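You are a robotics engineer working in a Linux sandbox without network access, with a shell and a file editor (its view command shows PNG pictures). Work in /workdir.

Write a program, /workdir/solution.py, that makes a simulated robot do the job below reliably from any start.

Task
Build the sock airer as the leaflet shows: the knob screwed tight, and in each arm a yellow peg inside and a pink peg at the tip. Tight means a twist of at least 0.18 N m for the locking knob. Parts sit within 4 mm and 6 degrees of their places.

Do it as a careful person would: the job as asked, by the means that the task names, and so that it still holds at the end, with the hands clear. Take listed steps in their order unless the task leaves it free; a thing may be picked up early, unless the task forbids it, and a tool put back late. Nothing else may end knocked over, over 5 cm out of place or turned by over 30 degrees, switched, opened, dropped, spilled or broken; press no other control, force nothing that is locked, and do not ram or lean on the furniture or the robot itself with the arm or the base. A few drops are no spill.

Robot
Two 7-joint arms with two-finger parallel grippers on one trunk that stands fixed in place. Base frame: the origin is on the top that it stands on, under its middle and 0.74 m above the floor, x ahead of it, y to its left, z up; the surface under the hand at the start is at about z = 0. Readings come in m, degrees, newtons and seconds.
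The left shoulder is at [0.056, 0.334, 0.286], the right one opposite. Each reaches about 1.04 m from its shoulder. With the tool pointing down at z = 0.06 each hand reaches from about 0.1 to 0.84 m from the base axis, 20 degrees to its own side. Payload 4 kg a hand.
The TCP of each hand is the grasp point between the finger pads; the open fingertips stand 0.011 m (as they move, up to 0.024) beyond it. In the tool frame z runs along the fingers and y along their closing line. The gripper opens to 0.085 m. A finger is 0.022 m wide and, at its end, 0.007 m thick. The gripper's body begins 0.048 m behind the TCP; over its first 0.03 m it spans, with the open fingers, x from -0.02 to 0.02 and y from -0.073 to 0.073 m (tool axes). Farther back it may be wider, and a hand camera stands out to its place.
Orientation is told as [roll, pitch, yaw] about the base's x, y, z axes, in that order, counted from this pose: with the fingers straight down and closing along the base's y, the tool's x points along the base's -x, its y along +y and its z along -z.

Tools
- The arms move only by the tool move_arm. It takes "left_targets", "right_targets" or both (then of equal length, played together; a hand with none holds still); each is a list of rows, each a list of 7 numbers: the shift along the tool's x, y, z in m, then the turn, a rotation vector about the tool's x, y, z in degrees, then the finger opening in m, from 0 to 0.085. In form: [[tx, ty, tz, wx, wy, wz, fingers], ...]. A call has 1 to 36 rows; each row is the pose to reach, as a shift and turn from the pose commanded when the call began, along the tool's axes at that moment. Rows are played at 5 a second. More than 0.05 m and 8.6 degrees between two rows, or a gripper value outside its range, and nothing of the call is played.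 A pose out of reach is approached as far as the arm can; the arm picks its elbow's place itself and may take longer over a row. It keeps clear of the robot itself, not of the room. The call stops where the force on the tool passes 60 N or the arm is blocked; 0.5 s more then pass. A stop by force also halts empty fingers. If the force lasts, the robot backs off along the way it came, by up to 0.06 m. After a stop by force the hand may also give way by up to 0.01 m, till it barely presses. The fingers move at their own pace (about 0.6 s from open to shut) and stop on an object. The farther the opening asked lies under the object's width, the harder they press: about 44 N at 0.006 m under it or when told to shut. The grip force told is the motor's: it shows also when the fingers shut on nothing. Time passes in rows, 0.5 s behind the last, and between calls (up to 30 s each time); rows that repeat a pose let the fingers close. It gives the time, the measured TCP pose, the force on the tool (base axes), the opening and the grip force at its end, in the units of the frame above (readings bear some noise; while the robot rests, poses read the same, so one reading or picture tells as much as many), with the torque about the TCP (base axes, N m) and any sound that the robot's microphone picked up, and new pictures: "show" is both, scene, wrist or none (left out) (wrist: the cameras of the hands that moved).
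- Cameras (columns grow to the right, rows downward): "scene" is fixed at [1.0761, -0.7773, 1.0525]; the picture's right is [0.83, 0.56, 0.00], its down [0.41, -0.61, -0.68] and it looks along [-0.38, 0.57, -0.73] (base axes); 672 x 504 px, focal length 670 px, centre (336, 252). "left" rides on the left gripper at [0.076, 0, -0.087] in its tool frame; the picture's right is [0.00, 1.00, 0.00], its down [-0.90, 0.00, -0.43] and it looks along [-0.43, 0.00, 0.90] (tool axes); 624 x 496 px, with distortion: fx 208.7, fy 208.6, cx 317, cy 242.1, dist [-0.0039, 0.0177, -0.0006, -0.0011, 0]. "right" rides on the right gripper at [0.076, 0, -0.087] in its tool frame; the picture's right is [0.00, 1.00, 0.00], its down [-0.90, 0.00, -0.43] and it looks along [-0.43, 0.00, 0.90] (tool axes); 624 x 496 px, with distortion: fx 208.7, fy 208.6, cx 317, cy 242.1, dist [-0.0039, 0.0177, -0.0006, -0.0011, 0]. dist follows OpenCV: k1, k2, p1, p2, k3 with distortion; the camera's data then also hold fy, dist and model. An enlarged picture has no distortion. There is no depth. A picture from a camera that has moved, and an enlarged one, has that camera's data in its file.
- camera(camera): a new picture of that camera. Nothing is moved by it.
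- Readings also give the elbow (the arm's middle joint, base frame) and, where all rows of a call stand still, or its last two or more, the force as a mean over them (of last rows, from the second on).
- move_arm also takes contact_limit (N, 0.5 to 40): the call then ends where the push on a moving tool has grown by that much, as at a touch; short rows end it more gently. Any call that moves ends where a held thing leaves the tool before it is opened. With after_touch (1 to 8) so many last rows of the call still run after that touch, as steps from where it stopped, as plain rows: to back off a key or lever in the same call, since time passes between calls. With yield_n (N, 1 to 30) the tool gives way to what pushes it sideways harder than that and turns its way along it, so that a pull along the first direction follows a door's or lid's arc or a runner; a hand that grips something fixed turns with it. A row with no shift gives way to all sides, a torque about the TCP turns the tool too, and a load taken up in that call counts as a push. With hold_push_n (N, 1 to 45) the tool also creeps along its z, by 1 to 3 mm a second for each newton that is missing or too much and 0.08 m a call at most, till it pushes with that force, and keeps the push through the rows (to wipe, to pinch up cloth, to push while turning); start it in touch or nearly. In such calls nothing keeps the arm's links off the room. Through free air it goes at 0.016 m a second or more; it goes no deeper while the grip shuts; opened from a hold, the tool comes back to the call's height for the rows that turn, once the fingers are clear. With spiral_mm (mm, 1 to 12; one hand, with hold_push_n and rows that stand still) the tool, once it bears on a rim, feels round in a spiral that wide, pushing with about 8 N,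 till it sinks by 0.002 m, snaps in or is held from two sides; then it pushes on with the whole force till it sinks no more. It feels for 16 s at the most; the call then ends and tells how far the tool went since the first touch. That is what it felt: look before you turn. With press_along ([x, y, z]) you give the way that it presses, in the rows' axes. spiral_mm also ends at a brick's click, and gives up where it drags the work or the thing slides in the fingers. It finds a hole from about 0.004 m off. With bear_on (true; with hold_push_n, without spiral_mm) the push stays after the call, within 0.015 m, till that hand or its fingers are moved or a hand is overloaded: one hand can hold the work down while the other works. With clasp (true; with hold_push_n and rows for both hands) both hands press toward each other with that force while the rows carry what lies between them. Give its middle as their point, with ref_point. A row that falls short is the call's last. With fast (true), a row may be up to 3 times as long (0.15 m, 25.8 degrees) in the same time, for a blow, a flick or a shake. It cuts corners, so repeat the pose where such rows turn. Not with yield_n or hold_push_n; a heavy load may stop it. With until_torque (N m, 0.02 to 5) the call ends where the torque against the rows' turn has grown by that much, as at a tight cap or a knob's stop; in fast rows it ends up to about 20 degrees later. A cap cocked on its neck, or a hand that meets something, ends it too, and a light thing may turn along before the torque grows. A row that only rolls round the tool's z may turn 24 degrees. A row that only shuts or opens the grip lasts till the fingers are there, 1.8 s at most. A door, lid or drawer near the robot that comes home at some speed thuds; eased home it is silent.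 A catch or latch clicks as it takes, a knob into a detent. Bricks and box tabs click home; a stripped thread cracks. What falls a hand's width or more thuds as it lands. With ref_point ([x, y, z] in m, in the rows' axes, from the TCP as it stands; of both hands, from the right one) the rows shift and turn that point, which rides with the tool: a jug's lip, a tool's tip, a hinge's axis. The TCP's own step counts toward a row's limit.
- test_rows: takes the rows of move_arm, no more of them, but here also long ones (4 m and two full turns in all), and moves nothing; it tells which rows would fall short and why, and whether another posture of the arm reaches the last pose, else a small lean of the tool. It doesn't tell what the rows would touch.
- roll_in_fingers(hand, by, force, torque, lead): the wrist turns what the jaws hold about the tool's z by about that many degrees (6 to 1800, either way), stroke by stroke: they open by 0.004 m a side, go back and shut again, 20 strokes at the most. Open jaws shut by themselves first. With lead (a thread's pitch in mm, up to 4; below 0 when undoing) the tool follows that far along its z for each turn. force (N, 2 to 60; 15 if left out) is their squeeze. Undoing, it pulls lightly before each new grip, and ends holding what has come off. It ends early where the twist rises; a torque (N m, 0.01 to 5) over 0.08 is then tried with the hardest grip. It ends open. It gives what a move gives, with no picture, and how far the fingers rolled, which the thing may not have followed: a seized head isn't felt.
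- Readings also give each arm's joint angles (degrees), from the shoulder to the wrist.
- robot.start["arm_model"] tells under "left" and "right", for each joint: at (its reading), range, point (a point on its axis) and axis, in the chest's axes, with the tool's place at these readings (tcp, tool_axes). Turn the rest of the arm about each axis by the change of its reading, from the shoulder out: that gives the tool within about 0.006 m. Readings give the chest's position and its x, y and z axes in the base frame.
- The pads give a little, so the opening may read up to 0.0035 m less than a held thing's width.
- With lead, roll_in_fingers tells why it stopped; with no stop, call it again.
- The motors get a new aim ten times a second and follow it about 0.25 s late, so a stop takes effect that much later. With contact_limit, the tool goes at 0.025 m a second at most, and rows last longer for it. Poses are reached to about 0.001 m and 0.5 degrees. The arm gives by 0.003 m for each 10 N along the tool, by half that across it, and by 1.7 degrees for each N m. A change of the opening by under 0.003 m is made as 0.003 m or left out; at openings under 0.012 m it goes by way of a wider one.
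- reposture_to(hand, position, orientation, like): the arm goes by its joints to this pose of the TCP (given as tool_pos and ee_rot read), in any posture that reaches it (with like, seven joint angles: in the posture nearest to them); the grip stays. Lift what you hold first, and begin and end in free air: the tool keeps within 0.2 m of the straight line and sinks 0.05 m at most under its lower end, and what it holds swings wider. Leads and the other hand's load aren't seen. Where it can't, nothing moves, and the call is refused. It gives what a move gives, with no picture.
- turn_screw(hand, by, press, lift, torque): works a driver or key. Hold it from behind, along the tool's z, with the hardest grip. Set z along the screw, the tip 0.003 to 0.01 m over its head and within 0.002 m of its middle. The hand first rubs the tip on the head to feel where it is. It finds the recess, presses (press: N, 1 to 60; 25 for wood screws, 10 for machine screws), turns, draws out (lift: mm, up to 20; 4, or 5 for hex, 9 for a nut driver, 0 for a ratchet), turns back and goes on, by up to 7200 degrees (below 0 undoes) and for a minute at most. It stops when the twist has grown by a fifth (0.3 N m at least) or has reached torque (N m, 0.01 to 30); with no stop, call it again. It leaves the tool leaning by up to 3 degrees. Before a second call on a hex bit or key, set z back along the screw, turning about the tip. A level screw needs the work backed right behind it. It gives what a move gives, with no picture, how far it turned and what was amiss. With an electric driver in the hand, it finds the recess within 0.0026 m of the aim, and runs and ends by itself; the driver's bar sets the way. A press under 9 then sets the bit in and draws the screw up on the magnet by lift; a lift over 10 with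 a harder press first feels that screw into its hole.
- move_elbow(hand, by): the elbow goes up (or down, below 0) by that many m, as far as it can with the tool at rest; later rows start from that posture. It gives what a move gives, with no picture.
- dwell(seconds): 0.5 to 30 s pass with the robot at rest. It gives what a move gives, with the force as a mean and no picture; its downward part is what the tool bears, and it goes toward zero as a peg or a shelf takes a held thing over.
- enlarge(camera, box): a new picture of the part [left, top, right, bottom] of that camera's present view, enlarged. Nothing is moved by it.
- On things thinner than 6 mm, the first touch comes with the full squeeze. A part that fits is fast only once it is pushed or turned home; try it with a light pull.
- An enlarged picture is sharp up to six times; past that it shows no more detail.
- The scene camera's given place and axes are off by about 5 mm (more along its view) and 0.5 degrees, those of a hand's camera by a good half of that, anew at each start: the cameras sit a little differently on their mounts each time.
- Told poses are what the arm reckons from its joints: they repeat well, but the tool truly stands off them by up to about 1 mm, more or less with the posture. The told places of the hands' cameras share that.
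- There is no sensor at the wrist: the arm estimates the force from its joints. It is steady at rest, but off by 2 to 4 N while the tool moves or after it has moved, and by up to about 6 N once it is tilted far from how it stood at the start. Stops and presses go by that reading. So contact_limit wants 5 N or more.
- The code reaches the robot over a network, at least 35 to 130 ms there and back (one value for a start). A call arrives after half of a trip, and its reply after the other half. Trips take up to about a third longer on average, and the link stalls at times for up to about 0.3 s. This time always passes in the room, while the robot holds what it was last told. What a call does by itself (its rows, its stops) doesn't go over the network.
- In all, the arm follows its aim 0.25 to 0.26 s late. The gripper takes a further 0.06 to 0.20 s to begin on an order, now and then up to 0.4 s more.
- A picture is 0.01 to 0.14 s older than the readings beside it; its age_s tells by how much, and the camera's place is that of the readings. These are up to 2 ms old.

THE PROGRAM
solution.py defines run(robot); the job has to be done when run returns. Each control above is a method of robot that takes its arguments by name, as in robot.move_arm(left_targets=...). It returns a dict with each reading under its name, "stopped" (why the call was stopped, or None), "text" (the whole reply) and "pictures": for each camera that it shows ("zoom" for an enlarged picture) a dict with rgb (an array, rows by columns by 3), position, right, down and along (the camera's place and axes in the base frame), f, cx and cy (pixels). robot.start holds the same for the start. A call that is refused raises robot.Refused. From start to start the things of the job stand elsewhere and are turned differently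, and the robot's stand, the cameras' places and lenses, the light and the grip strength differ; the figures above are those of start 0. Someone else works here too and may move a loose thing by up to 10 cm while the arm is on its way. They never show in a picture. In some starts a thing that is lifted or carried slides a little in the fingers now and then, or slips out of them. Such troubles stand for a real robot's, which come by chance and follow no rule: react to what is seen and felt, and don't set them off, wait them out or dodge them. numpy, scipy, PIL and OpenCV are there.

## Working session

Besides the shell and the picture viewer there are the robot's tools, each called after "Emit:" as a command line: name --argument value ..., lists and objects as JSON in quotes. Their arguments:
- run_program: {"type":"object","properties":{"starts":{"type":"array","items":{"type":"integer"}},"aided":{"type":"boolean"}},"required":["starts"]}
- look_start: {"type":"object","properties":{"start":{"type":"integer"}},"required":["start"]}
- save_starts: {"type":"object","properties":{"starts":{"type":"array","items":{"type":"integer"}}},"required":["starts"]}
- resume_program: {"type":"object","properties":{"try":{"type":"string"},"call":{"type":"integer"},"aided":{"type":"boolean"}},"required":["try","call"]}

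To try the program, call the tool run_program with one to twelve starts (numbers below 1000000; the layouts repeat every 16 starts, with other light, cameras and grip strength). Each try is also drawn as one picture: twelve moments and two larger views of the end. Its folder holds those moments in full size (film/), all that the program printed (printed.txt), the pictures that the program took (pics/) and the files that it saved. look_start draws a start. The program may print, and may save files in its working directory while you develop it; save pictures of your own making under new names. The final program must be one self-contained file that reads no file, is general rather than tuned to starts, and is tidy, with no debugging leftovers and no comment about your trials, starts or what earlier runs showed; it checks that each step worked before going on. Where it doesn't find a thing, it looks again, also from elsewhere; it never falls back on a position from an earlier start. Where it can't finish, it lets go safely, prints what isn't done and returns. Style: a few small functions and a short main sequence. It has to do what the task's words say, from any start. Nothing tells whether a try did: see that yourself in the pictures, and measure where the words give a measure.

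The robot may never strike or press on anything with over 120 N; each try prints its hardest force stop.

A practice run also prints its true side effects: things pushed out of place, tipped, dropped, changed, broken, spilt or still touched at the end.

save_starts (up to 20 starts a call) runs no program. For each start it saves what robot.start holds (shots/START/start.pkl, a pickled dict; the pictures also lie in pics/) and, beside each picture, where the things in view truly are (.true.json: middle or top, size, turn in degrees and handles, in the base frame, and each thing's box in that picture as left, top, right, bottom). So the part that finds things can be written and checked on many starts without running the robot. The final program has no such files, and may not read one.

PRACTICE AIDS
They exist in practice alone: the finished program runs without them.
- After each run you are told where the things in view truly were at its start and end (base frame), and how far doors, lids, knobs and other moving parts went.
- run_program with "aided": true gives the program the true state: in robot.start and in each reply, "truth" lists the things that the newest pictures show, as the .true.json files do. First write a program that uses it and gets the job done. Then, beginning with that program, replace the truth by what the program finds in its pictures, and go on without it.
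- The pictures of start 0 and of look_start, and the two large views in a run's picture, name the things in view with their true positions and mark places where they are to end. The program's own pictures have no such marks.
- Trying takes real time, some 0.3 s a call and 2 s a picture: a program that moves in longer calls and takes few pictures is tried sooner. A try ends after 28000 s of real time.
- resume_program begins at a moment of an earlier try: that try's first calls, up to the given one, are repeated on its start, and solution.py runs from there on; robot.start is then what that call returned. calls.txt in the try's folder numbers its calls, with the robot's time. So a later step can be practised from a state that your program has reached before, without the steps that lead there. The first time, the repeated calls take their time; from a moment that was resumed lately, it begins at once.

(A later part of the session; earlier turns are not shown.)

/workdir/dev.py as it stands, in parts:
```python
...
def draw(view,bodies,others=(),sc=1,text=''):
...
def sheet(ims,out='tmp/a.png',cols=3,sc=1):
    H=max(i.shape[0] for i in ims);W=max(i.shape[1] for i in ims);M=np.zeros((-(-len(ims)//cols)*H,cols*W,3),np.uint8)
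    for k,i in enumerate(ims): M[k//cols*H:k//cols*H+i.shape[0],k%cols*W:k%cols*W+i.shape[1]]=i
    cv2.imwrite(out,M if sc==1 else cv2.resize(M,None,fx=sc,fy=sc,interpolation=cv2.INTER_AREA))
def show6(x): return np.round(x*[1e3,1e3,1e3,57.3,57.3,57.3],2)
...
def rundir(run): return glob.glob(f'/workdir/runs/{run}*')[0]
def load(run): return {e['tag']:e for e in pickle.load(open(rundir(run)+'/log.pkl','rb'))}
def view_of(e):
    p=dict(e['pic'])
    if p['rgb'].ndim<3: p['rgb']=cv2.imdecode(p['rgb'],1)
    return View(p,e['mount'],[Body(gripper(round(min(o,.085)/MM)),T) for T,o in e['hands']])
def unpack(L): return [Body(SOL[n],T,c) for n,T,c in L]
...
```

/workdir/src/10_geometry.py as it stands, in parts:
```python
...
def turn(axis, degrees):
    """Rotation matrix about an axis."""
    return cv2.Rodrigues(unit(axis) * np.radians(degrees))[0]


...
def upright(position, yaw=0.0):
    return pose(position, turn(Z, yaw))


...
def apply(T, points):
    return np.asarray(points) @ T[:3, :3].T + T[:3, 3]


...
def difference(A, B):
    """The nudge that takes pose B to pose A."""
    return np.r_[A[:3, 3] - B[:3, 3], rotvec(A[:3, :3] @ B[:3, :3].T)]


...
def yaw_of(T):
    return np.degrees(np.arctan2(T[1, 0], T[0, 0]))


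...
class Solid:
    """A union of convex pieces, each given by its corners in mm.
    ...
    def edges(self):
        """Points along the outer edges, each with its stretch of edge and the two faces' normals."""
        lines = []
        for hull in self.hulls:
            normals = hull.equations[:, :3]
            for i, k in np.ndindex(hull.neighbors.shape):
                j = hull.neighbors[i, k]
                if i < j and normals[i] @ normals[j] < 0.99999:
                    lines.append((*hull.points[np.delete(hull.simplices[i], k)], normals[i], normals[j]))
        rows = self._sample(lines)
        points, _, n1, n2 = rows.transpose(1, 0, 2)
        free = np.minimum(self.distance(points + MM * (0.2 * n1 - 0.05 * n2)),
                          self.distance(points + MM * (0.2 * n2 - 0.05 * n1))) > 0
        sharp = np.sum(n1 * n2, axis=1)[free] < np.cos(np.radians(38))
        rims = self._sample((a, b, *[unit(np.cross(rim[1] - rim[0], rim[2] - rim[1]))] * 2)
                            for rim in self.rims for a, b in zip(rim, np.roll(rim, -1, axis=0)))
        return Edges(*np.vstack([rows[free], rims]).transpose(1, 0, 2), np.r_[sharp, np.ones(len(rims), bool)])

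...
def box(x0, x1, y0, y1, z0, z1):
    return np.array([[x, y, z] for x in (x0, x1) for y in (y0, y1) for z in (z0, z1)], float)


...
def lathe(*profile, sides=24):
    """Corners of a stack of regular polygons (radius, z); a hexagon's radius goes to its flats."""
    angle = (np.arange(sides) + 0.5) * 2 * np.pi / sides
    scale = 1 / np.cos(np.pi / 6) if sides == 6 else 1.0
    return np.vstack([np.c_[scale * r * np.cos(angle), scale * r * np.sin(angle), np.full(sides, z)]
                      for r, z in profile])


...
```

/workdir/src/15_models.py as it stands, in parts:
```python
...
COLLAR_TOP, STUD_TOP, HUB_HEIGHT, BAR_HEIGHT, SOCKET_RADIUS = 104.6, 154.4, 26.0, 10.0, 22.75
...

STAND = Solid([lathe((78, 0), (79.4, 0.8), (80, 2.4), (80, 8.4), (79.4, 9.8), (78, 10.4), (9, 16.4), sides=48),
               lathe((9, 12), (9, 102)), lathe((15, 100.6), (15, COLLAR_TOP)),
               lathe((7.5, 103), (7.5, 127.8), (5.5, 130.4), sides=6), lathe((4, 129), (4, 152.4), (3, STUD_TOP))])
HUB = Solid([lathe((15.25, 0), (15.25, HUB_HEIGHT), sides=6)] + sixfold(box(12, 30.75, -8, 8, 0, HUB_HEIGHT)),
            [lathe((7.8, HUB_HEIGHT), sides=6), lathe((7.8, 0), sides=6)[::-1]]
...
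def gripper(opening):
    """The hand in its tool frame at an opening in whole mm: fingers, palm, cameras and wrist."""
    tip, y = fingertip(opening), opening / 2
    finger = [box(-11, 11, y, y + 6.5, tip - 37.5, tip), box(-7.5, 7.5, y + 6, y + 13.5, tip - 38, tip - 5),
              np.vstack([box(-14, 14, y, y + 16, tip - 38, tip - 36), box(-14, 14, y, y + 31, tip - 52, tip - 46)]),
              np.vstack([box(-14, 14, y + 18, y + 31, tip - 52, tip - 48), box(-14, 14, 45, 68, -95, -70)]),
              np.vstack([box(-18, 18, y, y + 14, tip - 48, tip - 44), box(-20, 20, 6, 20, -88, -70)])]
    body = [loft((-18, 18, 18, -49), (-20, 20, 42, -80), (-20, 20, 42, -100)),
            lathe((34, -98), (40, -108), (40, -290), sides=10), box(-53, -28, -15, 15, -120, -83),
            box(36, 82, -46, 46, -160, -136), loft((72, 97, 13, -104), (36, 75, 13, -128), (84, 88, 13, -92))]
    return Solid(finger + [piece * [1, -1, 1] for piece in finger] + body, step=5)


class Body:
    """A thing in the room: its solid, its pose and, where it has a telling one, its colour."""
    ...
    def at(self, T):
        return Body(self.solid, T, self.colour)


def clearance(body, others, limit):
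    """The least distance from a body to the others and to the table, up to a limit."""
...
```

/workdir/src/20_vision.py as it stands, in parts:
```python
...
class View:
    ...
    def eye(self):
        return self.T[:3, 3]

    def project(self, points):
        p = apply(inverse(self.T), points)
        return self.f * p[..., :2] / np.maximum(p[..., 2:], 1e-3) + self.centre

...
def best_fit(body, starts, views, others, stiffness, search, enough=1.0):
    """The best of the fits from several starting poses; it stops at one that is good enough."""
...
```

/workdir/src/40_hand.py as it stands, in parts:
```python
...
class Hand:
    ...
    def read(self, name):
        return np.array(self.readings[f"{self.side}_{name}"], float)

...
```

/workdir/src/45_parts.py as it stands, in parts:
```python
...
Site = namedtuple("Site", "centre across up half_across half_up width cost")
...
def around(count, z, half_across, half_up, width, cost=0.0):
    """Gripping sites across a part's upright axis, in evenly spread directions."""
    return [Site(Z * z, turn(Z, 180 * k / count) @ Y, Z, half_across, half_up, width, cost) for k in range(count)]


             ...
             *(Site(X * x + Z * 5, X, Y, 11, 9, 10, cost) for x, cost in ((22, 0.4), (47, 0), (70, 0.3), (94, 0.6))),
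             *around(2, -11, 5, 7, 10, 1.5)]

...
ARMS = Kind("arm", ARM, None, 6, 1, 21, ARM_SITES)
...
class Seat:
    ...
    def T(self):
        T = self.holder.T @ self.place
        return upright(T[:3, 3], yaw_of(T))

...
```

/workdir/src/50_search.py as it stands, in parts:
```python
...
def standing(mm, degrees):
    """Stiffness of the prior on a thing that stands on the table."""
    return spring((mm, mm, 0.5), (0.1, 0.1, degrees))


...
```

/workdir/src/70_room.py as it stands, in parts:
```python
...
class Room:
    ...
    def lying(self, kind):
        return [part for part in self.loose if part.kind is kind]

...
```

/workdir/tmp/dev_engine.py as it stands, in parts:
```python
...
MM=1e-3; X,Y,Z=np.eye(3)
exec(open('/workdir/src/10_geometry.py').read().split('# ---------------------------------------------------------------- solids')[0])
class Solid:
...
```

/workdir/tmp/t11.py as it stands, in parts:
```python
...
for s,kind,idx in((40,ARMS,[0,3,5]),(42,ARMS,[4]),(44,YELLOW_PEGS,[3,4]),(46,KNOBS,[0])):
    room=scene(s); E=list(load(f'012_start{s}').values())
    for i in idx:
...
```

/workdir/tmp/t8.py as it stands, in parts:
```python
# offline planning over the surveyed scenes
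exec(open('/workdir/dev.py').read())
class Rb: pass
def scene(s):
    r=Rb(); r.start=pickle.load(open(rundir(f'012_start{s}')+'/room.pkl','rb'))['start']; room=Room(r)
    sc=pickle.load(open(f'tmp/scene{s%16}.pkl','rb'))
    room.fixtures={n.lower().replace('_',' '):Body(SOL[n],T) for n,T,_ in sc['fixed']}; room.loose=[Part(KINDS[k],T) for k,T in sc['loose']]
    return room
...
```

View /workdir/tmp/a.png

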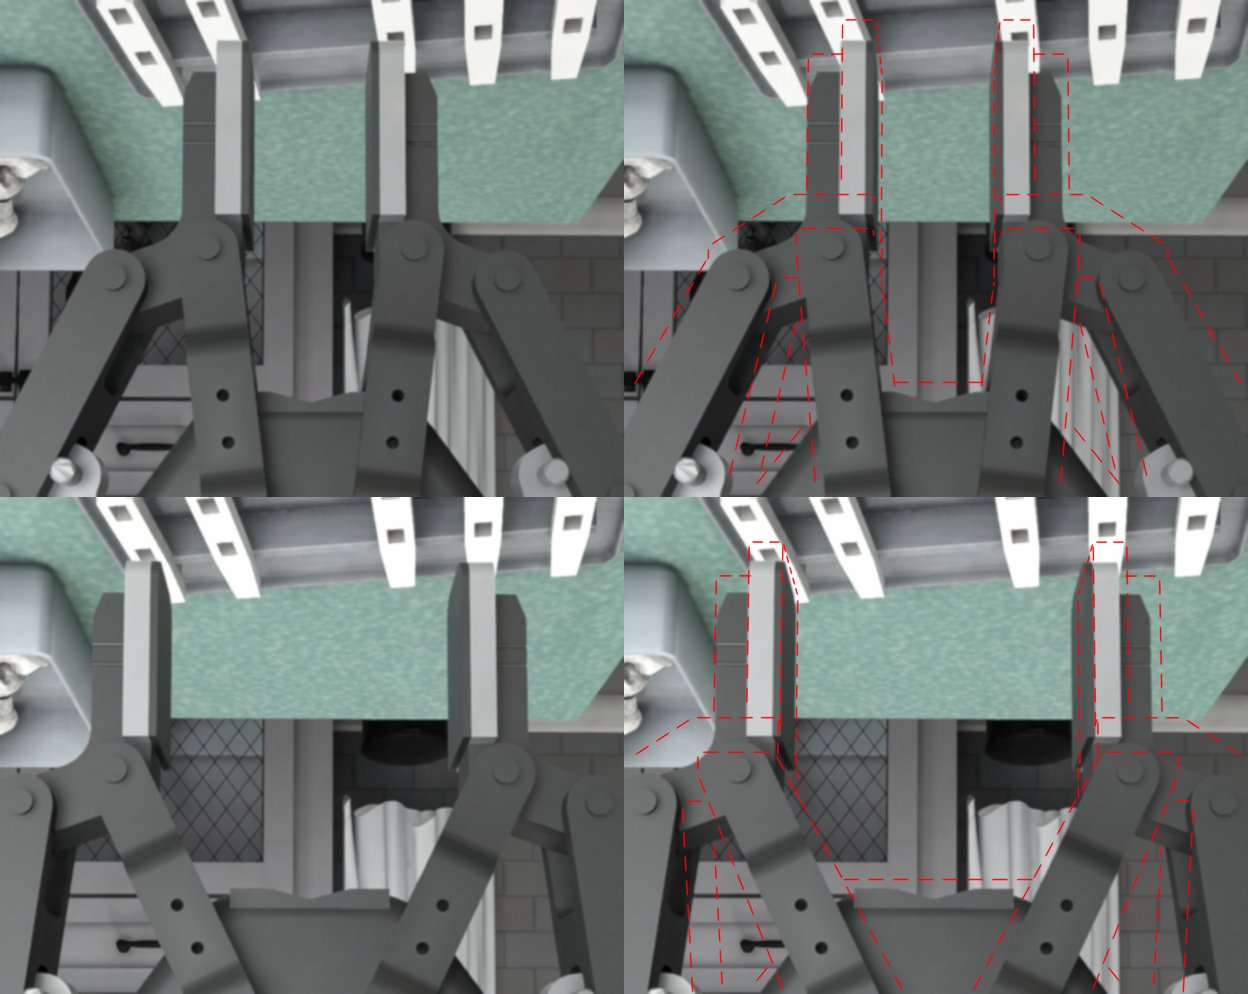

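```bash
cd /workdir && python3 - <<'EOF'
p='src/15_models.py'; s=open(p).read()
s=s.replace('''    finger = [box(-11, 11, y, y + 6.5, tip - 37.5, tip), box(-7.5, 7.5, y + 6, y + 13.5, tip - 38, tip - 5),
''','''    finger = [box(-11, 11, y, y + 6.5, tip - 37.5, tip),
              np.vstack([box(-7.5, 7.5, y + 6, y + 11, tip - 38, tip - 6), box(-7.5, 7.5, y + 6, y + 13.5, tip - 38, tip - 11)]),
''')
open(p,'w').write(s)
p='src/45_parts.py'; s=open(p).read()
s=s.replace('''             *around(2, -11, 5, 7, 10, 1.5)]''','''             *(Site(X * x + Z * 5, X, turn(X, roll) @ Z, 11, 1.5, 21.5, 4) for x in (47, 68) for roll in (-28, 28)),
             *around(2, -11, 5, 7, 10, 1.5)]''')
open(p,'w').write(s)
EOF
export OMP_NUM_THREADS=1 OPENBLAS_NUM_THREADS=1;  timeout 250 python3 tmp/t10.py 40 1 3 &  timeout 250 python3 tmp/t10.py 40 1 5; wait
python3 - <<'EOF'
__name__='x'
exec(open('/workdir/tmp/t8.py').read())
room=scene(40); tray=room.fixtures['arm tray']
for i in (3,5):
    p=room.lying(ARMS)[i]; print(i,p.middle,clearance(p,[tray],0.01),p.bottom)
for f in glob.glob('/workdir/shots/8/**/*scene*.true.json',recursive=True):
    d=json.load(open(f)); d=d if isinstance(d,list) else d['things']
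    for t in d:
        if 'arm' in t['name']: print({k:v for k,v in t.items() if k!='box'})
EOF
```

```text
left 252 stretch 0.43406186214064585
[((4, 'fingers'), 36), ((5, 'fingers'), 36), ((6, 'fingers'), 36), ((7, 'fingers'), 36), ((12, 'fingers'), 108)] 0.8
right 1110 stretch 0.2985217731142644
[((0, 'fingers'), 66), ((0, 'limbs'), 2), ((1, 'fingers'), 72), ((2, 'fingers'), 100), ((3, 'fingers'), 100), ((4, 'fingers'), 36), ((5, 'fingers'), 36), ((6, 'fingers'), 36), ((7, 'fingers'), 36), ((9, 'fingers'), 84), ((9, 'limbs'), 6), ((9, 'ok'), 84), ((11, 'fingers'), 184), ((11, 'limbs'), 4), ((11, 'ok'), 12), ((12, 'fingers'), 180), ((13, 'fingers'), 72)] 5.2
left 362 stretch 0.5312369425583422
[((8, 'deliver'), 14), ((8, 'fingers'), 82), ((8, 'ok'), 44), ((10, 'deliver'), 6), ((10, 'fingers'), 116), ((10, 'ok'), 28), ((12, 'fingers'), 72)] 4.3
right 1410 stretch 0.398663977398339
[((0, 'deliver'), 2), ((0, 'fingers'), 166), ((0, 'ok'), 2), ((1, 'fingers'), 170), ((2, 'fingers'), 148), ((3, 'fingers'), 138), ((8, 'deliver'), 44), ((8, 'fingers'), 98), ((8, 'limbs'), 10), ((8, 'ok'), 2), ((9, 'fingers'), 70), ((10, 'deliver'), 28), ((10, 'fingers'), 104), ((11, 'fingers'), 68), ((12, 'fingers'), 180), ((13, 'fingers'), 180)] 5.1
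3 [ 0.72 -0.16  0.01] -0.0017011338004296432 -0.0004770096788016612
5 [ 0.62 -0.12  0.01] -0.0010452825450539202 0.002642355901835057
{'name': 'airer arm', 'centre': [0.72, -0.163, 0.01], 'size': [0.113, 0.019, 0.031], 'yaw': 45.0, 'tilt': 11, 'foot_top_z': [-0.017, 0.036]}
{'name': 'airer arm', 'centre': [0.622, -0.123, 0.01], 'size': [0.113, 0.019, 0.031], 'yaw': -116.0, 'tilt': 34, 'foot_top_z': [-0.014, 0.034]}
{'name': 'airer arm', 'centre': [0.694, -0.231, 0.023], 'size': [0.113, 0.019, 0.031], 'yaw': 136.0, 'tilt': 3, 'foot_top_z': [0.004, 0.041]}
{'name': 'airer arm', 'centre': [0.643, -0.241, 0.023], 'size': [0.113, 0.019, 0.031], 'yaw': 135.0, 'tilt': 0, 'foot_top_z': [0.007, 0.038]}
{'name': 'airer arm', 'centre': [0.61, -0.273, 0.023], 'size': [0.113, 0.019, 0.031], 'yaw': 135.0, 'tilt': 0, 'foot_top_z': [0.007, 0.038]}
```

```bash
cd /workdir && cat exp/p1.py exp/p3.py exp/p4.py | cut -c1-220; ls runs/009_start12 runs/008_start12; sed -n 1,60p runs/009_start12/printed.txt | cut -c1-200
```

```text
def run(robot):
    try: main(robot)
    finally: save()
def main(robot):
    L,R=hands(robot)
    stand=Body(STAND,upright([.504,-.125,0],137))
    go(L,tool([.4,.4,.3],0))
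    def cal(h,yaws):
        V=[]
        for yaw in yaws:
            go(h,aim([*stand.T[:2,3],.125],.19,yaw),z=.24); V.append(snap(h,f'cal{h.side}{yaw}',[*stand.T[:2,3],.125],.05))
        h.mount,T=calibrate(stand,V,spring((10,10,.5),(.1,.1,10))); print('mount',show6(difference(h.mount,np.eye(4))),T[:3,3]*1e3,yaw_of(T),h.readings['time']); stand.T=T
    cal(R,(0,-120,-240))
    go(R,tool([.4,-.45,.3],-150))
    cal(L,(0,-120,-240))
    hub=Body(HUB,upright([.452,.119,.004],-126),'blue')
    G=tool([0,0,.026],90)   # tool in hub frame, closing across sockets
    go(L,shifted(hub.T@G@pose(R=turn(Z,120)),Z*.07))
    v=snap(L,'hub',hub.middle,.05); f=fit(hub,[v],(),spring((5,5,1),(.5,.5,10))); rep('hub',f); hub.T=f.T; keep(hub)
    G=G@pose(R=turn(Z,120))
    L.trim(shifted(hub.T@G,Z*.03)); L.line(hub.T@G,contact_limit=8); L.trim(hub.T@G); st(L,'at hub')
    L.fingers(0); st(L,'shut'); H=inverse(L.T)@hub.T
    L.line(shifted(L.T,Z*.08)); st(L,'lifted')
    v=snap(L,'hubheld',(L.T@H)[:3,3]+[0,0,.013],.045); f=fit(hub.at(L.T@H),[v],(),spring(3,5)); rep('held',f); keep(hub.at(f.T)); print(show6(difference(inverse(L.T)@f.T,H))); H=inverse(L.T)@f.T
    opts=[stand.T@upright([0,0,COLLAR_TOP*MM],60*k) for k in range(6)]
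    k=int(np.argmin([gap(o@inverse(H),L.T)[1] for o in opts])); seat=opts[k]
    over=shifted(seat@inverse(H),Z*.058)
    go(L,shifted(over,-.045*over[:3,0]),z=.23)
    v=snap(L,'hubover',[*stand.T[:2,3],.15],.06)
    f=fit(hub.at(L.T@H),[v],[stand],spring(2,3)); rep('held',f); keep(hub.at(f.T)); print(show6(difference(inverse(L.T)@f.T,H))); H=inverse(L.T)@f.T
    f=fit(stand,[v],[hub.at(f.T)],spring((2,2,.5),(.1,.1,2)),1.); rep('stand',f); stand.T=f.T; keep(stand)
    seat=stand.T@upright([0,0,COLLAR_TOP*MM],60*k); over=shifted(seat@inverse(H),Z*.058)
    L.line(over); L.trim(over); st(L,'over'); snap(L,'hubover2',[*stand.T[:2,3],.15],.06); keep(stand,hub.at(L.T@H))
    descend(L,-Z,(10,25,31,33,35,38,45,54,57,58,59,60,61),'hub')
    snap(L,'hubin',[*stand.T[:2,3],.13],.06); keep(stand,hub.at(L.T@H))
    L.fingers(OPEN); st(L,'open'); L.line(shifted(L.T,Z*.06))
    v=snap(L,'hubdone',[*stand.T[:2,3],.125],.05); f=fit(hub.at(seat),[v],[stand],spring(2,3),1.); rep('hub',f); hub.T=f.T; keep(hub); print(show6(difference(f.T,seat)))
    go(L,tool([.4,.4,.3],-240))
    arms=[Body(ARM,upright([x,y,0],99)@pose([-.0504,0,.028])) for x,y in((.636,-.363),(.591,-.37),(.546,-.377),(.455,-.392))]
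    placed=[]
    for n,arm in enumerate(arms):
        G=tool([.045,0,.016],0)
        go(R,shifted(arm.T@G,Z*.07),.04)
        v=snap(R,f'arm{n}',arm.middle,.06); f=fit(arm,[v],(),spring((5,5,1),(1,1,5))); rep('arm',f); arm.T=f.T; keep(arm)
        R.trim(shifted(arm.T@G,Z*.03)); R.line(arm.T@G,contact_limit=8); R.trim(arm.T@G); st(R,'at arm')
        R.fingers(0); st(R,'shut'); H=inverse(R.T)@arm.T
        R.line(shifted(R.T,Z*.08)); st(R,'lifted')
        seats=sorted(range(6),key=lambda k:-abs((yaw_of(hub.T)+60*k-25+180)%360-180))
        def seat_of(k): return hub.T@upright([0,0,0],60*k)@pose([SOCKET_RADIUS*MM,0,HUB_HEIGHT*MM])
        k=seats[n]; over=shifted(seat_of(k)@inverse(H),Z*.034)
        go(R,over,z=.23)
        v=snap(R,f'armover{n}',(R.T@H)[:3,3]+[0,0,-.015],.055)
        f=fit(arm.at(R.T@H),[v],[stand,hub],spring(2,3)); rep('held',f); keep(arm.at(f.T)); print(show6(difference(inverse(R.T)@f.T,H))); H=inverse(R.T)@f.T
        f=fit(hub,[v],[arm.at(f.T),stand,*placed],spring((2,2,1),(.3,.3,2)),1.); rep('hub',f); hub.T=f.T; keep(hub)
        over=shifted(seat_of(k)@inverse(H),Z*.026)
        R.line(over); R.trim(over); st(R,'over')
        descend(R,-Z,(4,6,8,11,16,22,25,26,27,28,29) if n<2 else (29,),'arm')
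        R.fingers(.035); st(R,'open'); R.line(shifted(R.T,Z*.06))
        v=snap(R,f'armdone{n}',apply(seat_of(k),[.03,0,0]),.06); f=fit(arm.at(seat_of(k)),[v],[stand,hub,*placed],spring(2,3),1.); rep('arm',f); arm.T=f.T; keep(arm); print(show6(difference(f.T,seat_of(k)))); placed.appe
    go(R,tool([.4,-.45,.3],-150))
    pickle.dump(dict(L=L.mount,R=R.mount,stand=stand.T,hub=hub.T,arms=[a.T for a in placed]),open('state.pkl','wb'))
def run(robot):
    try: main(robot)
    finally: save()
def main(robot):
    L,R=hands(robot); L.mount,R.mount=S['L'],S['R']
    stand=Body(STAND,S['stand']); hub=Body(HUB,S['hub'],'blue'); placed=[Body(ARM,T) for T in S['arms']]
    H=S['H']; knob=Body(KNOB,L.T@H,'blue')
    T0=L.T
    for d in (1,2,3,4,5):
        L.line(shifted(T0,-Z*d*MM)); st(L,f'push {d}')
        if L.read('wrist_force')[2]>5: break
    print(L.read('joint angles'))
    for k in range(4):
        t=time.time()
        r=L.call('roll_in_fingers',hand='left',by=1800,lead=1.25,torque=0.3,force=15); st(L,'roll'); print(r['text'][:600]); print({k:v for k,v in r.items() if k not in('text','pictures') and not k.startswith(('left','ri
        v=snap(L,f'knob{k}',[*stand.T[:2,3],.15],.06)
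        f=fit(knob.at(upright([*stand.T[:2,3],(L.T@H)[2,3]])),[v],[stand],spring(2,(3,3,.1)),2); rep('knob',f); keep(knob.at(f.T))
        if f.T[2,3]<.142: break
    pickle.dump(dict(L=L.mount,R=R.mount,stand=stand.T,hub=hub.T,arms=[a.T for a in placed],H=H),open('state.pkl','wb'))
def run(robot):
    try: main(robot)
    finally: save()
def main(robot):
    L,R=hands(robot); L.mount,R.mount=S['L'],S['R']
    stand=Body(STAND,S['stand']); hub=Body(HUB,stand.T@upright([0,0,COLLAR_TOP*MM],120),'blue')
    knob=Body(KNOB,upright([*stand.T[:2,3],.1408]),'blue'); TK=L.T
    L.line(shifted(L.T,Z*.06))
    def seat_of(k): return hub.T@upright([0,0,0],60*k)@pose([SOCKET_RADIUS*MM,0,HUB_HEIGHT*MM])
    arms={round(yaw_of(seat_of(k))/60):Body(ARM,seat_of(k)) for k in range(6)}; print({k:yaw_of(a.T) for k,a in arms.items()})
    done=[]
    for n,(p,col,a,hole,gy) in enumerate((((.615,.129),'yellow',1,INNER_HOLE,0),((.615,.173),'pink',1,OUTER_HOLE,0),((.615,.217),'yellow',2,INNER_HOLE,90),((.57,.129),'pink',2,OUTER_HOLE,90))):
        peg=Body(PEG,upright([*p,.038],90),col); G=tool([0,0,.026],gy)
        go(L,shifted(peg.T@G,Z*.06),.03 if gy==0 else .04)
        v=snap(L,f'peg{n}',peg.middle,.035); f=fit(peg,[v],(),spring((5,5,1),(1,1,5))); rep('peg',f); peg.T=f.T; keep(peg)
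        L.line(peg.T@G); L.trim(peg.T@G); st(L,'at peg')
        L.fingers(0); st(L,'shut'); H=inverse(L.T)@peg.T
        L.line(shifted(L.T,Z*.01),step=.003); st(L,'pull')
        L.line(shifted(L.T,Z*.06)); st(L,'lifted')
        arm=arms[a]; seat=lambda: arm.T@pose([hole*MM,0,BAR_HEIGHT*MM])
        over=shifted(seat()@inverse(H),Z*.042)
        go(L,over,z=.25); print(L.read('joint angles'))
        v=snap(L,f'pegover{n}',(L.T@H)[:3,3]+[0,0,-.02],.05)
        f=fit(peg.at(L.T@H),[v],[arm],spring(2,3)); rep('held',f); keep(peg.at(f.T)); print(show6(difference(inverse(L.T)@f.T,H))); H=inverse(L.T)@f.T
        f=fit(arm,[v],[peg.at(f.T),knob,hub,*done],spring((2,2,.7),(.5,.5,1)),2.); rep('arm',f); print(show6(difference(f.T,arm.T))); arm.T=f.T; keep(arm)
        over=shifted(seat()@inverse(H),Z*.035)
        L.line(over); L.trim(over); st(L,'over')
        descend(L,-Z,(4,8,12,16,22,28,32,34,35,36,37) if n<2 else (16,),'peg')
        L.fingers(.03 if gy==0 else .04); st(L,'open'); L.line(shifted(L.T,Z*.05))
        v=snap(L,f'pegdone{n}',seat()[:3,3],.04); f=fit(peg.at(seat()),[v],[arm,knob,hub,*done],spring(2,3),2.); rep('peg',f); peg.T=f.T; keep(peg); print(show6(difference(f.T,seat()))); done.append(peg)
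    TK=tool([*stand.T[:2,3],.176],-120)
    go(L,shifted(TK,Z*.04),.05); L.line(TK); L.trim(TK); st(L,'knob'); L.fingers(0); st(L,'shut'); T0=L.T
    for a in (3,6,9,12,15,20,25,30,40,50):
        L.line(T0@pose(R=turn(Z,a))); st(L,f'turn {a} {yaw_of(L.T)-yaw_of(T0):.1f}')
    L.fingers(.05); st(L,'open')
runs/008_start12:
calls.txt
film
film.png
log.pkl
pics
printed.txt
solution.py
state.pkl

runs/009_start12:
calls.txt
film
film.png
log.pkl
pics
printed.txt
solution.py
{-2: np.float64(-102.46616763413088), -1: np.float64(-42.46616711584322), 0: np.float64(17.533834671560957), 1: np.float64(77.53383236586912), 2: np.float64(137.53383288415677), -3: np.float64(-162.46
  fit peg: p=[615.06 128.23  37.55] yaw=89.96 tilt=0.25 score=0.64 seen=93
at peg         t=444.6 p=[615.4 128.7  63.6] F=[ 0.  -0.5  0. ] M=[ 0.16 -0.12 -0.15] op=30.0 g=0  []
shut           t=445.8 p=[615.3 128.6  63.6] F=[-0.2 -0.6  0.4] M=[ 0.11 -0.18 -0.12] op=12.2 g=37  []
pull           t=447.1 p=[615.2 128.5  74.1] F=[ 0.8  0.5 -0.4] M=[ 0.    0.   -0.11] op=12.2 g=37  []
lifted         t=448.1 p=[615.4 129.  133.3] F=[ 0.8  0.4 -1. ] M=[-0.1   0.04 -0.1 ] op=12.2 g=36  []
[ 31.8  45.4 -18.3  58.2  13.2  77.9  54.7]
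  fit held: p=[520.44 -55.46 182.48] yaw=77.67 tilt=2.67 score=0.62 seen=52
[-0.62 -0.83  1.57  0.1  -2.73 -0.29]
  fit arm: p=[ 511.12 -104.47  131.  ] yaw=77.03 tilt=0.12 score=0.85 seen=148
[ 1.33  0.18  0.33  0.12 -0.02 -0.5 ]
over           t=452.9 p=[522.2 -54.8 203.6] F=[ 1.  -0.3 -0.2] M=[-0.17 -0.14 -0.12] op=12.2 g=36  []
peg 4          t=454.2 p=[522.4 -55.  199.7] F=[ 0.6 -0.7 -0.5] M=[ 0.1   0.01 -0.1 ] op=12.2 g=37  []
peg 8          t=455.3 p=[521.9 -54.1 196.3] F=[ 0.1  0.4 -0.7] M=[-0.03 -0.09 -0.07] op=12.2 g=37  []
peg 12         t=456.5 p=[522.  -54.6 194.1] F=[0.2 2.8 5.1] M=[ 0.09  0.14 -0.11] op=12.2 g=37  []
peg 16         t=458.3 p=[522.6 -54.2 191.6] F=[2.3 1.7 0.7] M=[-0.05 -0.1  -0.12] op=12.2 g=37 stopped in row 4 (left hand): the force on the tool changed by as much as was asked; the commanded pose 
open           t=459.5 p=[522.6 -55.3 191.6] F=[0.2 0.4 0. ] M=[-0.19  0.01 -0.07] op=30.0 g=0  []
  fit peg: p=[522.9  -53.23 141.42] yaw=79.43 tilt=0.70 score=0.32 seen=73
[ 0.59  2.63  0.31 -0.6   0.53  2.4 ]
  fit peg: p=[615.27 172.05  37.9 ] yaw=89.89 tilt=0.13 score=0.53 seen=93
at peg         t=466.4 p=[615.5 172.5  63.3] F=[ 0.5 -0.3  0.5] M=[-0.09 -0.02 -0.16] op=30.0 g=0  []
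shut           t=467.6 p=[615.5 172.5  63.2] F=[0.7 0.  0.3] M=[-0.16 -0.07 -0.08] op=12.2 g=37  []
pull           t=469.0 p=[615.  172.6  73.4] F=[ 0.9  0.  -0.9] M=[ 0.11 -0.11 -0.15] op=12.2 g=37  []
lifted         t=470.7 p=[615.1 172.3 133.2] F=[0.5 0.  0.2] M=[-0.06 -0.11 -0.17] op=12.2 g=37  []
[ 26.9  43.8 -19.6  62.1  13.7  76.6  58.1]
  fit held: p=[532.16 -14.82 182.8 ] yaw=77.62 tilt=0.56 score=0.57 seen=77
[-0.05 -0.7  -0.1  -0.26 -0.31 -0.43]
  fit arm: p=[ 511.34 -104.63  131.22] yaw=76.98 tilt=0.26 score=0.97 seen=135
[ 0.22 -0.16  0.22  0.13 -0.03 -0.06]
over           t=477.0 p=[531.4 -14.7 201.8] F=[ 0.8 -0.6 -0.3] M=[-0.02 -0.02 -0.23] op=12.2 g=37  []
peg 4          t=478.2 p=[532.  -14.9 197.9] F=[ 0.6  0.5 -0.5] M=[-0.22 -0.13 -0.23] op=12.2 g=37  []
peg 8          t=479.3 p=[531.  -14.4 193.8] F=[-0.1 -0.1  0.6] M=[ 0.02 -0.26 -0.09] op=12.2 g=37  []
peg 12         t=480.5 p=[531.3 -14.7 192. ] F=[-1.7  1.5  4.2] M=[ 0.13 -0.23 -0.15] op=12.2 g=37  []
peg 16         t=481.9 p=[531.6 -14.7 189.6] F=[-0.4  1.5  9.8] M=[ 0.26 -0.11 -0.07] op=12.2 g=37  []
peg 22         t=483.4 p=[532.  -14.5 180.2] F=[-1.2  2.7  9.4] M=[ 0.1  -0.04 -0.06] op=12.2 g=37  []
peg 28         t=484.8 p=[532.1 -15.  173.3] F=[0.1 3.4 9.9] M=[ 0.11  0.05 -0.03] op=12.2 g=37  []
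peg 32         t=485.8 p=[531.7 -14.4 170. ] F=[2.1 1.5 9.4] M=[ 0.04 -0.01  0.  ] op=12.2 g=37  []
peg 34         t=486.7 p=[531.8 -14.9 167.9] F=[ 0.6  1.4 10.3] M=[-0.02 -0.16  0.03] op=12.2 g=36  []
peg 35         t=487.5 p=[531.8 -14.4 167.2] F=[1.7 1.7 9.2] M=[-0.13 -0.01  0.  ] op=12.2 g=37  []
peg 36         t=488.2 p=[531.8 -14.6 165.8] F=[1.9 2.1 9.4] M=[-0.03 -0.12  0.01] op=12.2 g=36  []
peg 37         t=489.0 p=[531.9 -14.8 165.4] F=[1.8 1.7 8.9] M=[-0.14 -0.28  0.  ] op=12.2 g=37  []
open           t=490.4 p=[531.8 -14.8 164.9] F=[0.2 0.6 0. ] M=[-0.14  0.02 -0.06] op=30.0 g=0  []
  fit peg: p=[531.95 -15.4  141.63] yaw=76.57 tilt=0.85 score=0.68 seen=75
[-0.06 -0.17 -0.   -0.05  0.89 -0.41]
  fit peg: p=[615.5  216.31  37.52] yaw=89.72 tilt=0.21 score=0.53 seen=105
at peg         t=498.9 p=[615.2 216.1  63.5] F=[-0.4 -0.2  0.9] M=[ 0.1  -0.24 -0.08] op=39.9 g=0  []
shut           t=500.0 p=[615.2 216.2  63.6] F=[-0.4 -0.4  1.1] M=[ 0.12 -0.25 -0.09] op=20.9 g=37  []
pull           t=501.4 p=[614.5 216.4  73.6] F=[-0.1 -0.3  0. ] M=[-0.08 -0.17 -0.07] op=20.9 g=37  []
lifted         t=502.3 p=[615.4 216.8 133.6] F=[-0.3  0.8 -0.9] M=[ 0.   -0.03 -0.1 ] op=20.9 g=37  []
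[ 52.5  39.3  12.3  68.1  -8.   73.3 -87.8]
  fit held: p=[451.89 -80.55 183.8 ] yaw=137.33 tilt=0.21 score=0.71 seen=84
[-0.71  0.38  0.12  0.12 -0.01  0.09]
  fit arm: p=[ 489.21 -110.75  131.21] yaw=136.97 tilt=0.05 score=0.82 seen=347
[ 1.11  0.75  0.55  0.05  0.05 -0.57]
over           t=508.5 p=[452.3 -75.9 202.5] F=[ 0.4  0.4 -0.4] M=[-0.11 -0.02 -0.07] op=20.9 g=37  []
peg 16         t=510.9 p=[452.4 -76.3 190.8] F=[-0.7  1.3  6. ] M=[ 0.05  0.13 -0.14] op=20.9 g=37  []
open           t=512.4 p=[452.4 -76.2 190.8] F=[ 0.5 -0.3 -0.1] M=[-0.04 -0.04 -0.15] op=39.5 g=0  []
  fit peg: p=[451.88 -77.75 142.14] yaw=137.00 tilt=0.24 score=0.19 seen=75
[-0.86 -1.04  0.88  0.1  -0.23  0.04]
  fit peg: p=[569.99 128.39  37.88] yaw=89.90 tilt=0.07 score=0.38 seen=104
```

```bash
cd /workdir && cat > tmp/t12.py <<'EOF'
exec(open('/workdir/dev.py').read())
TRUE={33:110,36:-46,40:-121,39:-164,41:-61,42:21,43:-84,44:137,45:15,46:107,32:-172,34:-117}
ims=[]
for s in (33,40,42,45):
    R=pickle.load(open(rundir(f'012_start{s}')+'/room.pkl','rb')); st=[b for b in unpack(R['things']) if b.solid is STAND][0]
    for e in load(f'012_start{s}').values():
        if e['why'].startswith('calibrate'):
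            e['mount']=R['mounts'][e['side']=='right']; v=view_of(e)
            b=st.at(upright(st.T[:3,3],TRUE[s])); c=v.project(apply(b.T,Z*.12)).astype(int)
            im=draw(v,[],(),1); im=cv2.copyMakeBorder(im,200,200,200,200,0)[c[1]+200-110:c[1]+200+110,c[0]+200-90:c[0]+200+90]
            im=cv2.resize(im,None,fx=1.4,fy=1.4); cv2.putText(im,f'{s} {(yaw_of(v.T)-TRUE[s])%60:.0f} err {(yaw_of(st.T)-TRUE[s]+30)%60-30:.1f}',(4,14),0,.5,(0,0,255)); ims.append(im)
sheet(ims,'tmp/a.png',6,1)
EOF
python3 tmp/t12.py
```

```text
(no output)
```

View /workdir/tmp/a.png

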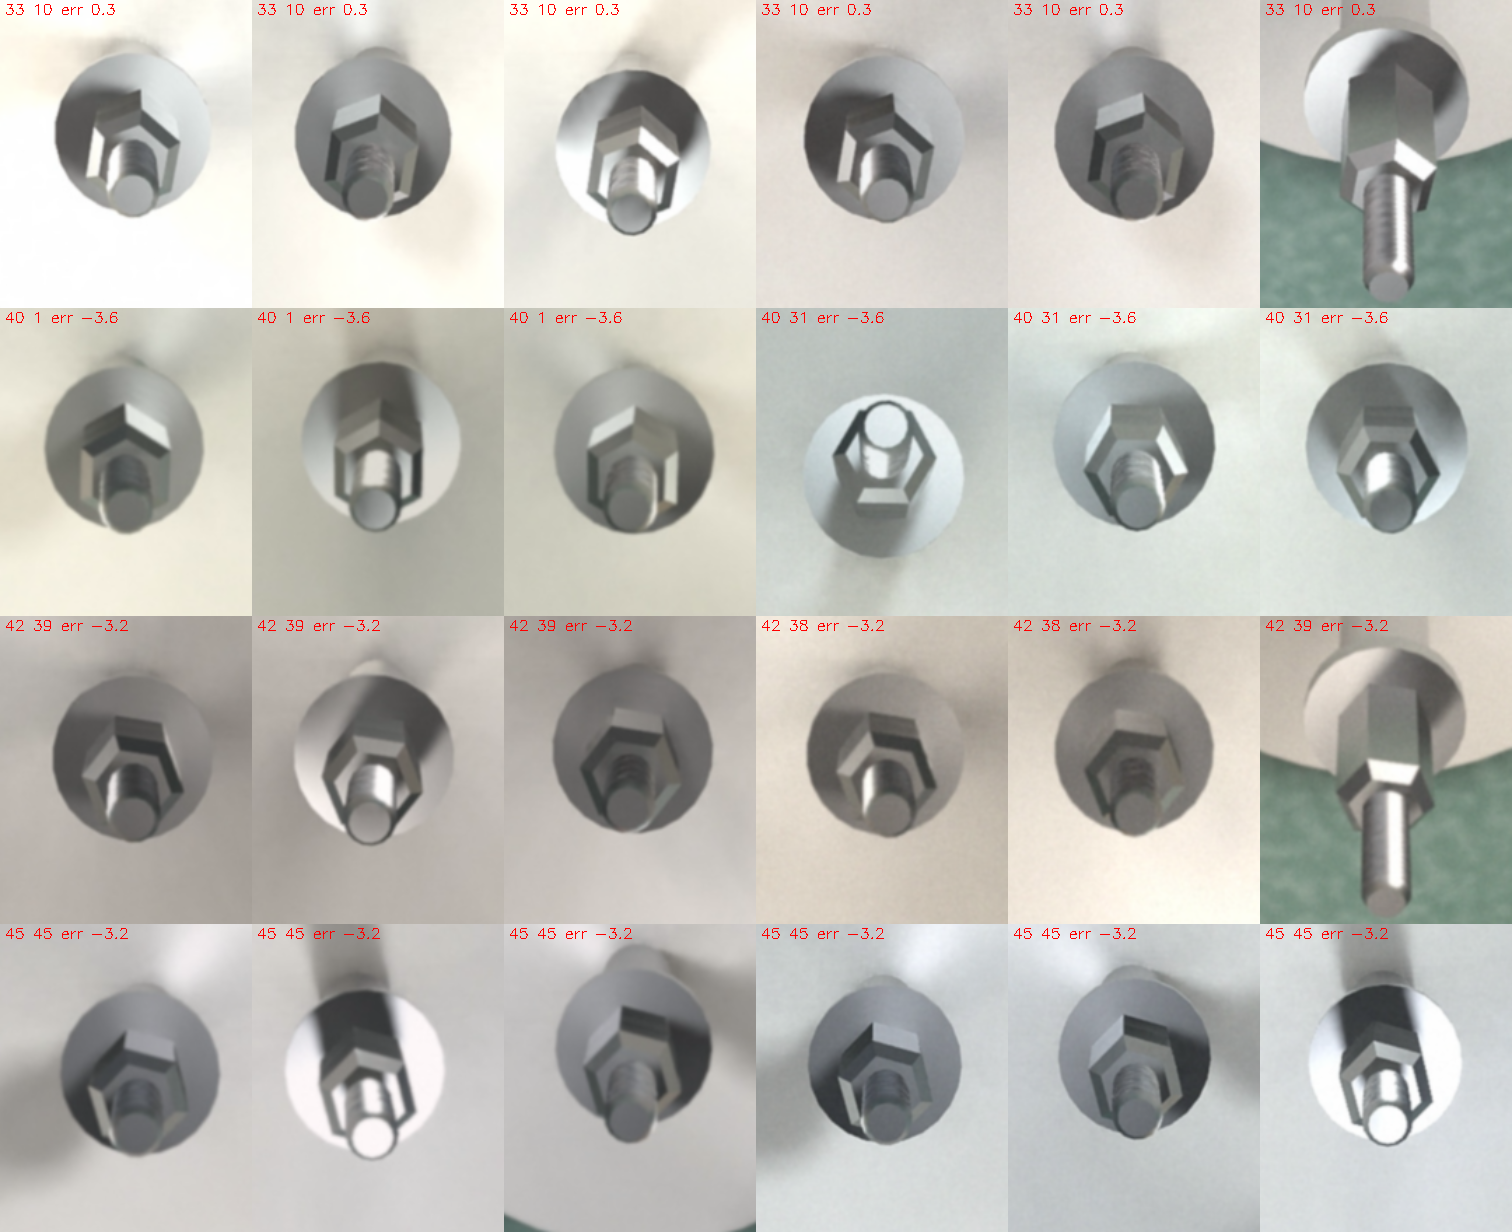

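```bash
cd /workdir && python3 - <<'EOF'
p='src/10_geometry.py'; s=open(p).read()
s=s.replace('np.cos(np.radians(38))','np.cos(np.radians(35))'); open(p,'w').write(s)
p='src/15_models.py'; s=open(p).read()
old=s[s.index('STAND = Solid('):s.index('HUB = Solid(')]
new='''STAND_PIECES = [lathe((78, 0), (79.4, 0.8), (80, 2.4), (80, 8.4), (79.4, 9.8), (78, 10.4), (9, 16.4), sides=48),
                lathe((9, 12), (9, 102)), lathe((15, 100.6), (15, COLLAR_TOP)),
                lathe((7.5, 103), (7.5, 127.8), (5.5, 130.4), sides=6), lathe((4, 129), (4, 152.4), (3, STUD_TOP))]
STAND, HEXAGON, STUD = Solid(STAND_PIECES), Solid(STAND_PIECES[3:4], step=1), Solid(STAND_PIECES[4:], step=1)
'''
s=s.replace(old,new).replace('lathe((7.5, 103), (7.5, 127.8)','lathe((7.5, 104.4), (7.5, 127.8)'); open(p,'w').write(s)
EOF
cat > tmp/t13.py <<'EOF'
exec(open('/workdir/dev.py').read())
TRUE={33:110,36:-46,40:-121,39:-164,41:-61,42:21,43:-84,44:137,45:15,46:107,32:-172,34:-117}
for s in TRUE:
    R=pickle.load(open(rundir(f'012_start{s}')+'/room.pkl','rb')); st=[b for b in unpack(R['things']) if b.solid is STAND][0]
    V={'left':[],'right':[]}
    for e in load(f'012_start{s}').values():
        if e['why'].startswith('calibrate'):
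            e['mount']=R['mounts'][e['side']=='right']; V[e['side']].append(view_of(e))
    out=[]; t=time.time()
    for side,views in V.items():
        hexa=Body(HEXAGON,st.T); starts=[st.T@upright((0,0,0),y) for y in range(-30,30,10)]
        f=best_fit(hexa,starts,views,[Body(STUD,st.T)],standing(1,10),1.0)
        singles=[best_fit(hexa,starts,[v],[Body(STUD,st.T)],standing(1,10),1.0) for v in views]
        out.append(f"{(yaw_of(f.T)-TRUE[s]+30)%60-30:5.1f} ({f.score:.2f}) singles {[round(float((yaw_of(g.T)-TRUE[s]+30)%60-30),1) for g in singles]}")
    print(s,*out,round(time.time()-t,1))
EOF
python3 tmp/t13.py
```

```text
33  -0.2 (0.83) singles [-0.1, -0.2, -0.3]   0.5 (0.74) singles [0.2, 0.6, 1.0] 0.7
36   0.7 (0.86) singles [0.7, 0.6, 0.8]   0.4 (0.86) singles [0.5, 0.7, 0.5] 0.6
40  -0.4 (0.80) singles [-0.1, -0.2, -0.4]  -0.2 (0.76) singles [-0.4, -0.2, -0.7] 0.6
39   0.2 (0.80) singles [-0.1, 0.2, 0.4]   0.6 (0.80) singles [0.2, 0.2, 0.5] 0.6
41  -0.6 (0.70) singles [-0.6, -0.8, -1.0]  -0.2 (0.78) singles [0.2, -0.6, -0.1] 0.6
42  -0.5 (0.75) singles [-1.1, 0.1, -0.6]  -0.4 (0.72) singles [-0.0, 0.1, -0.0] 0.6
43  -0.1 (0.69) singles [0.5, -0.4, -0.6]   0.0 (0.81) singles [0.2, 0.6, 0.2] 0.6
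44  -0.0 (0.72) singles [0.2, 0.4, -0.1]  -0.8 (0.76) singles [-0.8, -0.8, -0.7] 0.7
45  -0.1 (0.78) singles [-0.3, -0.2, -0.3]   1.5 (0.34) singles [-2.5, -3.0, -0.4] 0.6
46  -0.5 (0.78) singles [-0.9, -1.0, -0.4]   0.2 (0.71) singles [-0.2, -0.5, -0.4] 0.6
32   0.2 (0.43) singles [-4.6, -0.1, 1.3]  -2.0 (0.33) singles [0.8, -4.4, 1.4] 0.7
34  -0.1 (0.73) singles [0.6, 0.0, 0.2]  -0.5 (0.85) singles [-0.4, -0.5, -0.5] 0.7
```

```bash
cd /workdir && cat > tmp/t14.py <<'EOF'
exec(open('/workdir/dev.py').read())
ims=[]
for s in (32,45):
    R=pickle.load(open(rundir(f'012_start{s}')+'/room.pkl','rb')); st=[b for b in unpack(R['things']) if b.solid is STAND][0]
    print(s,st.T[:3,3]*1e3,[show6(difference(m,np.eye(4))) for m in R['mounts']])
    for e in load(f'012_start{s}').values():
        if e['why'].startswith('calibrate'):
            e['mount']=R['mounts'][e['side']=='right']; v=view_of(e); ims.append(draw(v,[st],(),1,f"{s} {e['side']}"))
sheet(ims,'tmp/a.png',3,0.75)
EOF
python3 tmp/t14.py; grep -h "mount\|calibrate" runs/012_start32/trace.txt runs/012_start45/trace.txt | grep -v " c[0-9]" | cut -c1-200
```

```text
32 [563.76 -21.77   1.51] [array([-0.8 ,  1.05,  3.53, -0.01,  0.01, -0.11]), array([-0.92, -0.38,  2.77,  0.25, -0.08, -0.  ])]
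45 [409.53 -17.25  -1.64] [array([-1.87,  0.38, -6.14,  0.02,  0.17,  0.13]), array([-0.03, -2.41, -0.36,  0.21, -0.22, -0.13])]
  41.5/  43  fit v6 calibrate<run STAND p=[564.5 -20.1   1.5] yaw=0.5 tilt=0.1 score=0.29 seen=2059 d=[-0.7  1.9  0.9 -0.  -0.1 -0. ] 0.1s
  41.5/  44  fit v6 calibrate<run STAND p=[565.  -20.3   1.7] yaw=10.8 tilt=0.1 score=0.79 seen=2037 d=[ 0.5 -0.2  0.2 -0.   0.2 10.3] 0.3s
  41.5/  44  fit v6 calibrate<run STAND p=[565.  -20.3   1.8] yaw=10.5 tilt=0.1 score=0.80 seen=2038 d=[-0.  -0.   0.1 -0.  -0.  -0.3] 0.3s
  41.5/  44 mount [-0.9 -0.4  2.8  0.2 -0.1 -0. ]
  62.6/  72  fit v17 calibrate<run STAND p=[563.4 -22.9   1.3] yaw=10.3 tilt=0.3 score=0.26 seen=1934 d=[-1.6 -2.6 -0.5 -0.2  0.1 -0.2] 0.2s
  62.6/  73  fit v17 calibrate<run STAND p=[563.7 -22.1   1.5] yaw=11.6 tilt=0.2 score=0.43 seen=1905 d=[ 0.2  0.9  0.2  0.1 -0.1  1.3] 0.5s
  62.6/  74  fit v17 calibrate<run STAND p=[563.8 -21.8   1.5] yaw=11.2 tilt=0.1 score=0.44 seen=1904 d=[ 0.1  0.3 -0.   0.  -0.1 -0.4] 1.1s
  62.6/  74 mount [-0.8  1.1  3.5 -0.   0.  -0.1]
  41.3/  45  fit v6 calibrate<run STAND p=[408.2 -20.8   1. ] yaw=0.6 tilt=0.1 score=0.21 seen=2072 d=[2.  3.4 0.7 0.1 0.  0.1] 0.1s
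  41.3/  45  fit v6 calibrate<run STAND p=[409.1 -19.8   1. ] yaw=12.8 tilt=0.1 score=0.87 seen=2085 d=[ 1.   1.  -0.  -0.1  0.  12.3] 0.3s
  41.3/  46  fit v6 calibrate<run STAND p=[409.1 -19.8   0.9] yaw=12.1 tilt=0.1 score=0.87 seen=2086 d=[-0.   0.  -0.  -0.   0.  -0.7] 0.4s
  41.3/  46 mount [-0.  -2.4 -0.4  0.2 -0.2 -0.1]
  61.8/  74  fit v17 calibrate<run STAND p=[408.8 -17.3  -1.1] yaw=12.2 tilt=0.0 score=0.39 seen=2061 d=[-0.3  2.5 -2.1  0.1 -0.1  0.1] 0.4s
  61.8/  75  fit v17 calibrate<run STAND p=[409.5 -17.2  -1.4] yaw=11.8 tilt=0.2 score=0.85 seen=2130 d=[ 0.7  0.  -0.3  0.1  0.  -0.4] 1.0s
  61.8/  76  fit v17 calibrate<run STAND p=[409.5 -17.2  -1.6] yaw=11.8 tilt=0.2 score=0.85 seen=2130 d=[-0.   0.  -0.2  0.   0.  -0. ] 0.3s
  61.8/  76 mount [-1.9  0.4 -6.1  0.   0.2  0.1]
```

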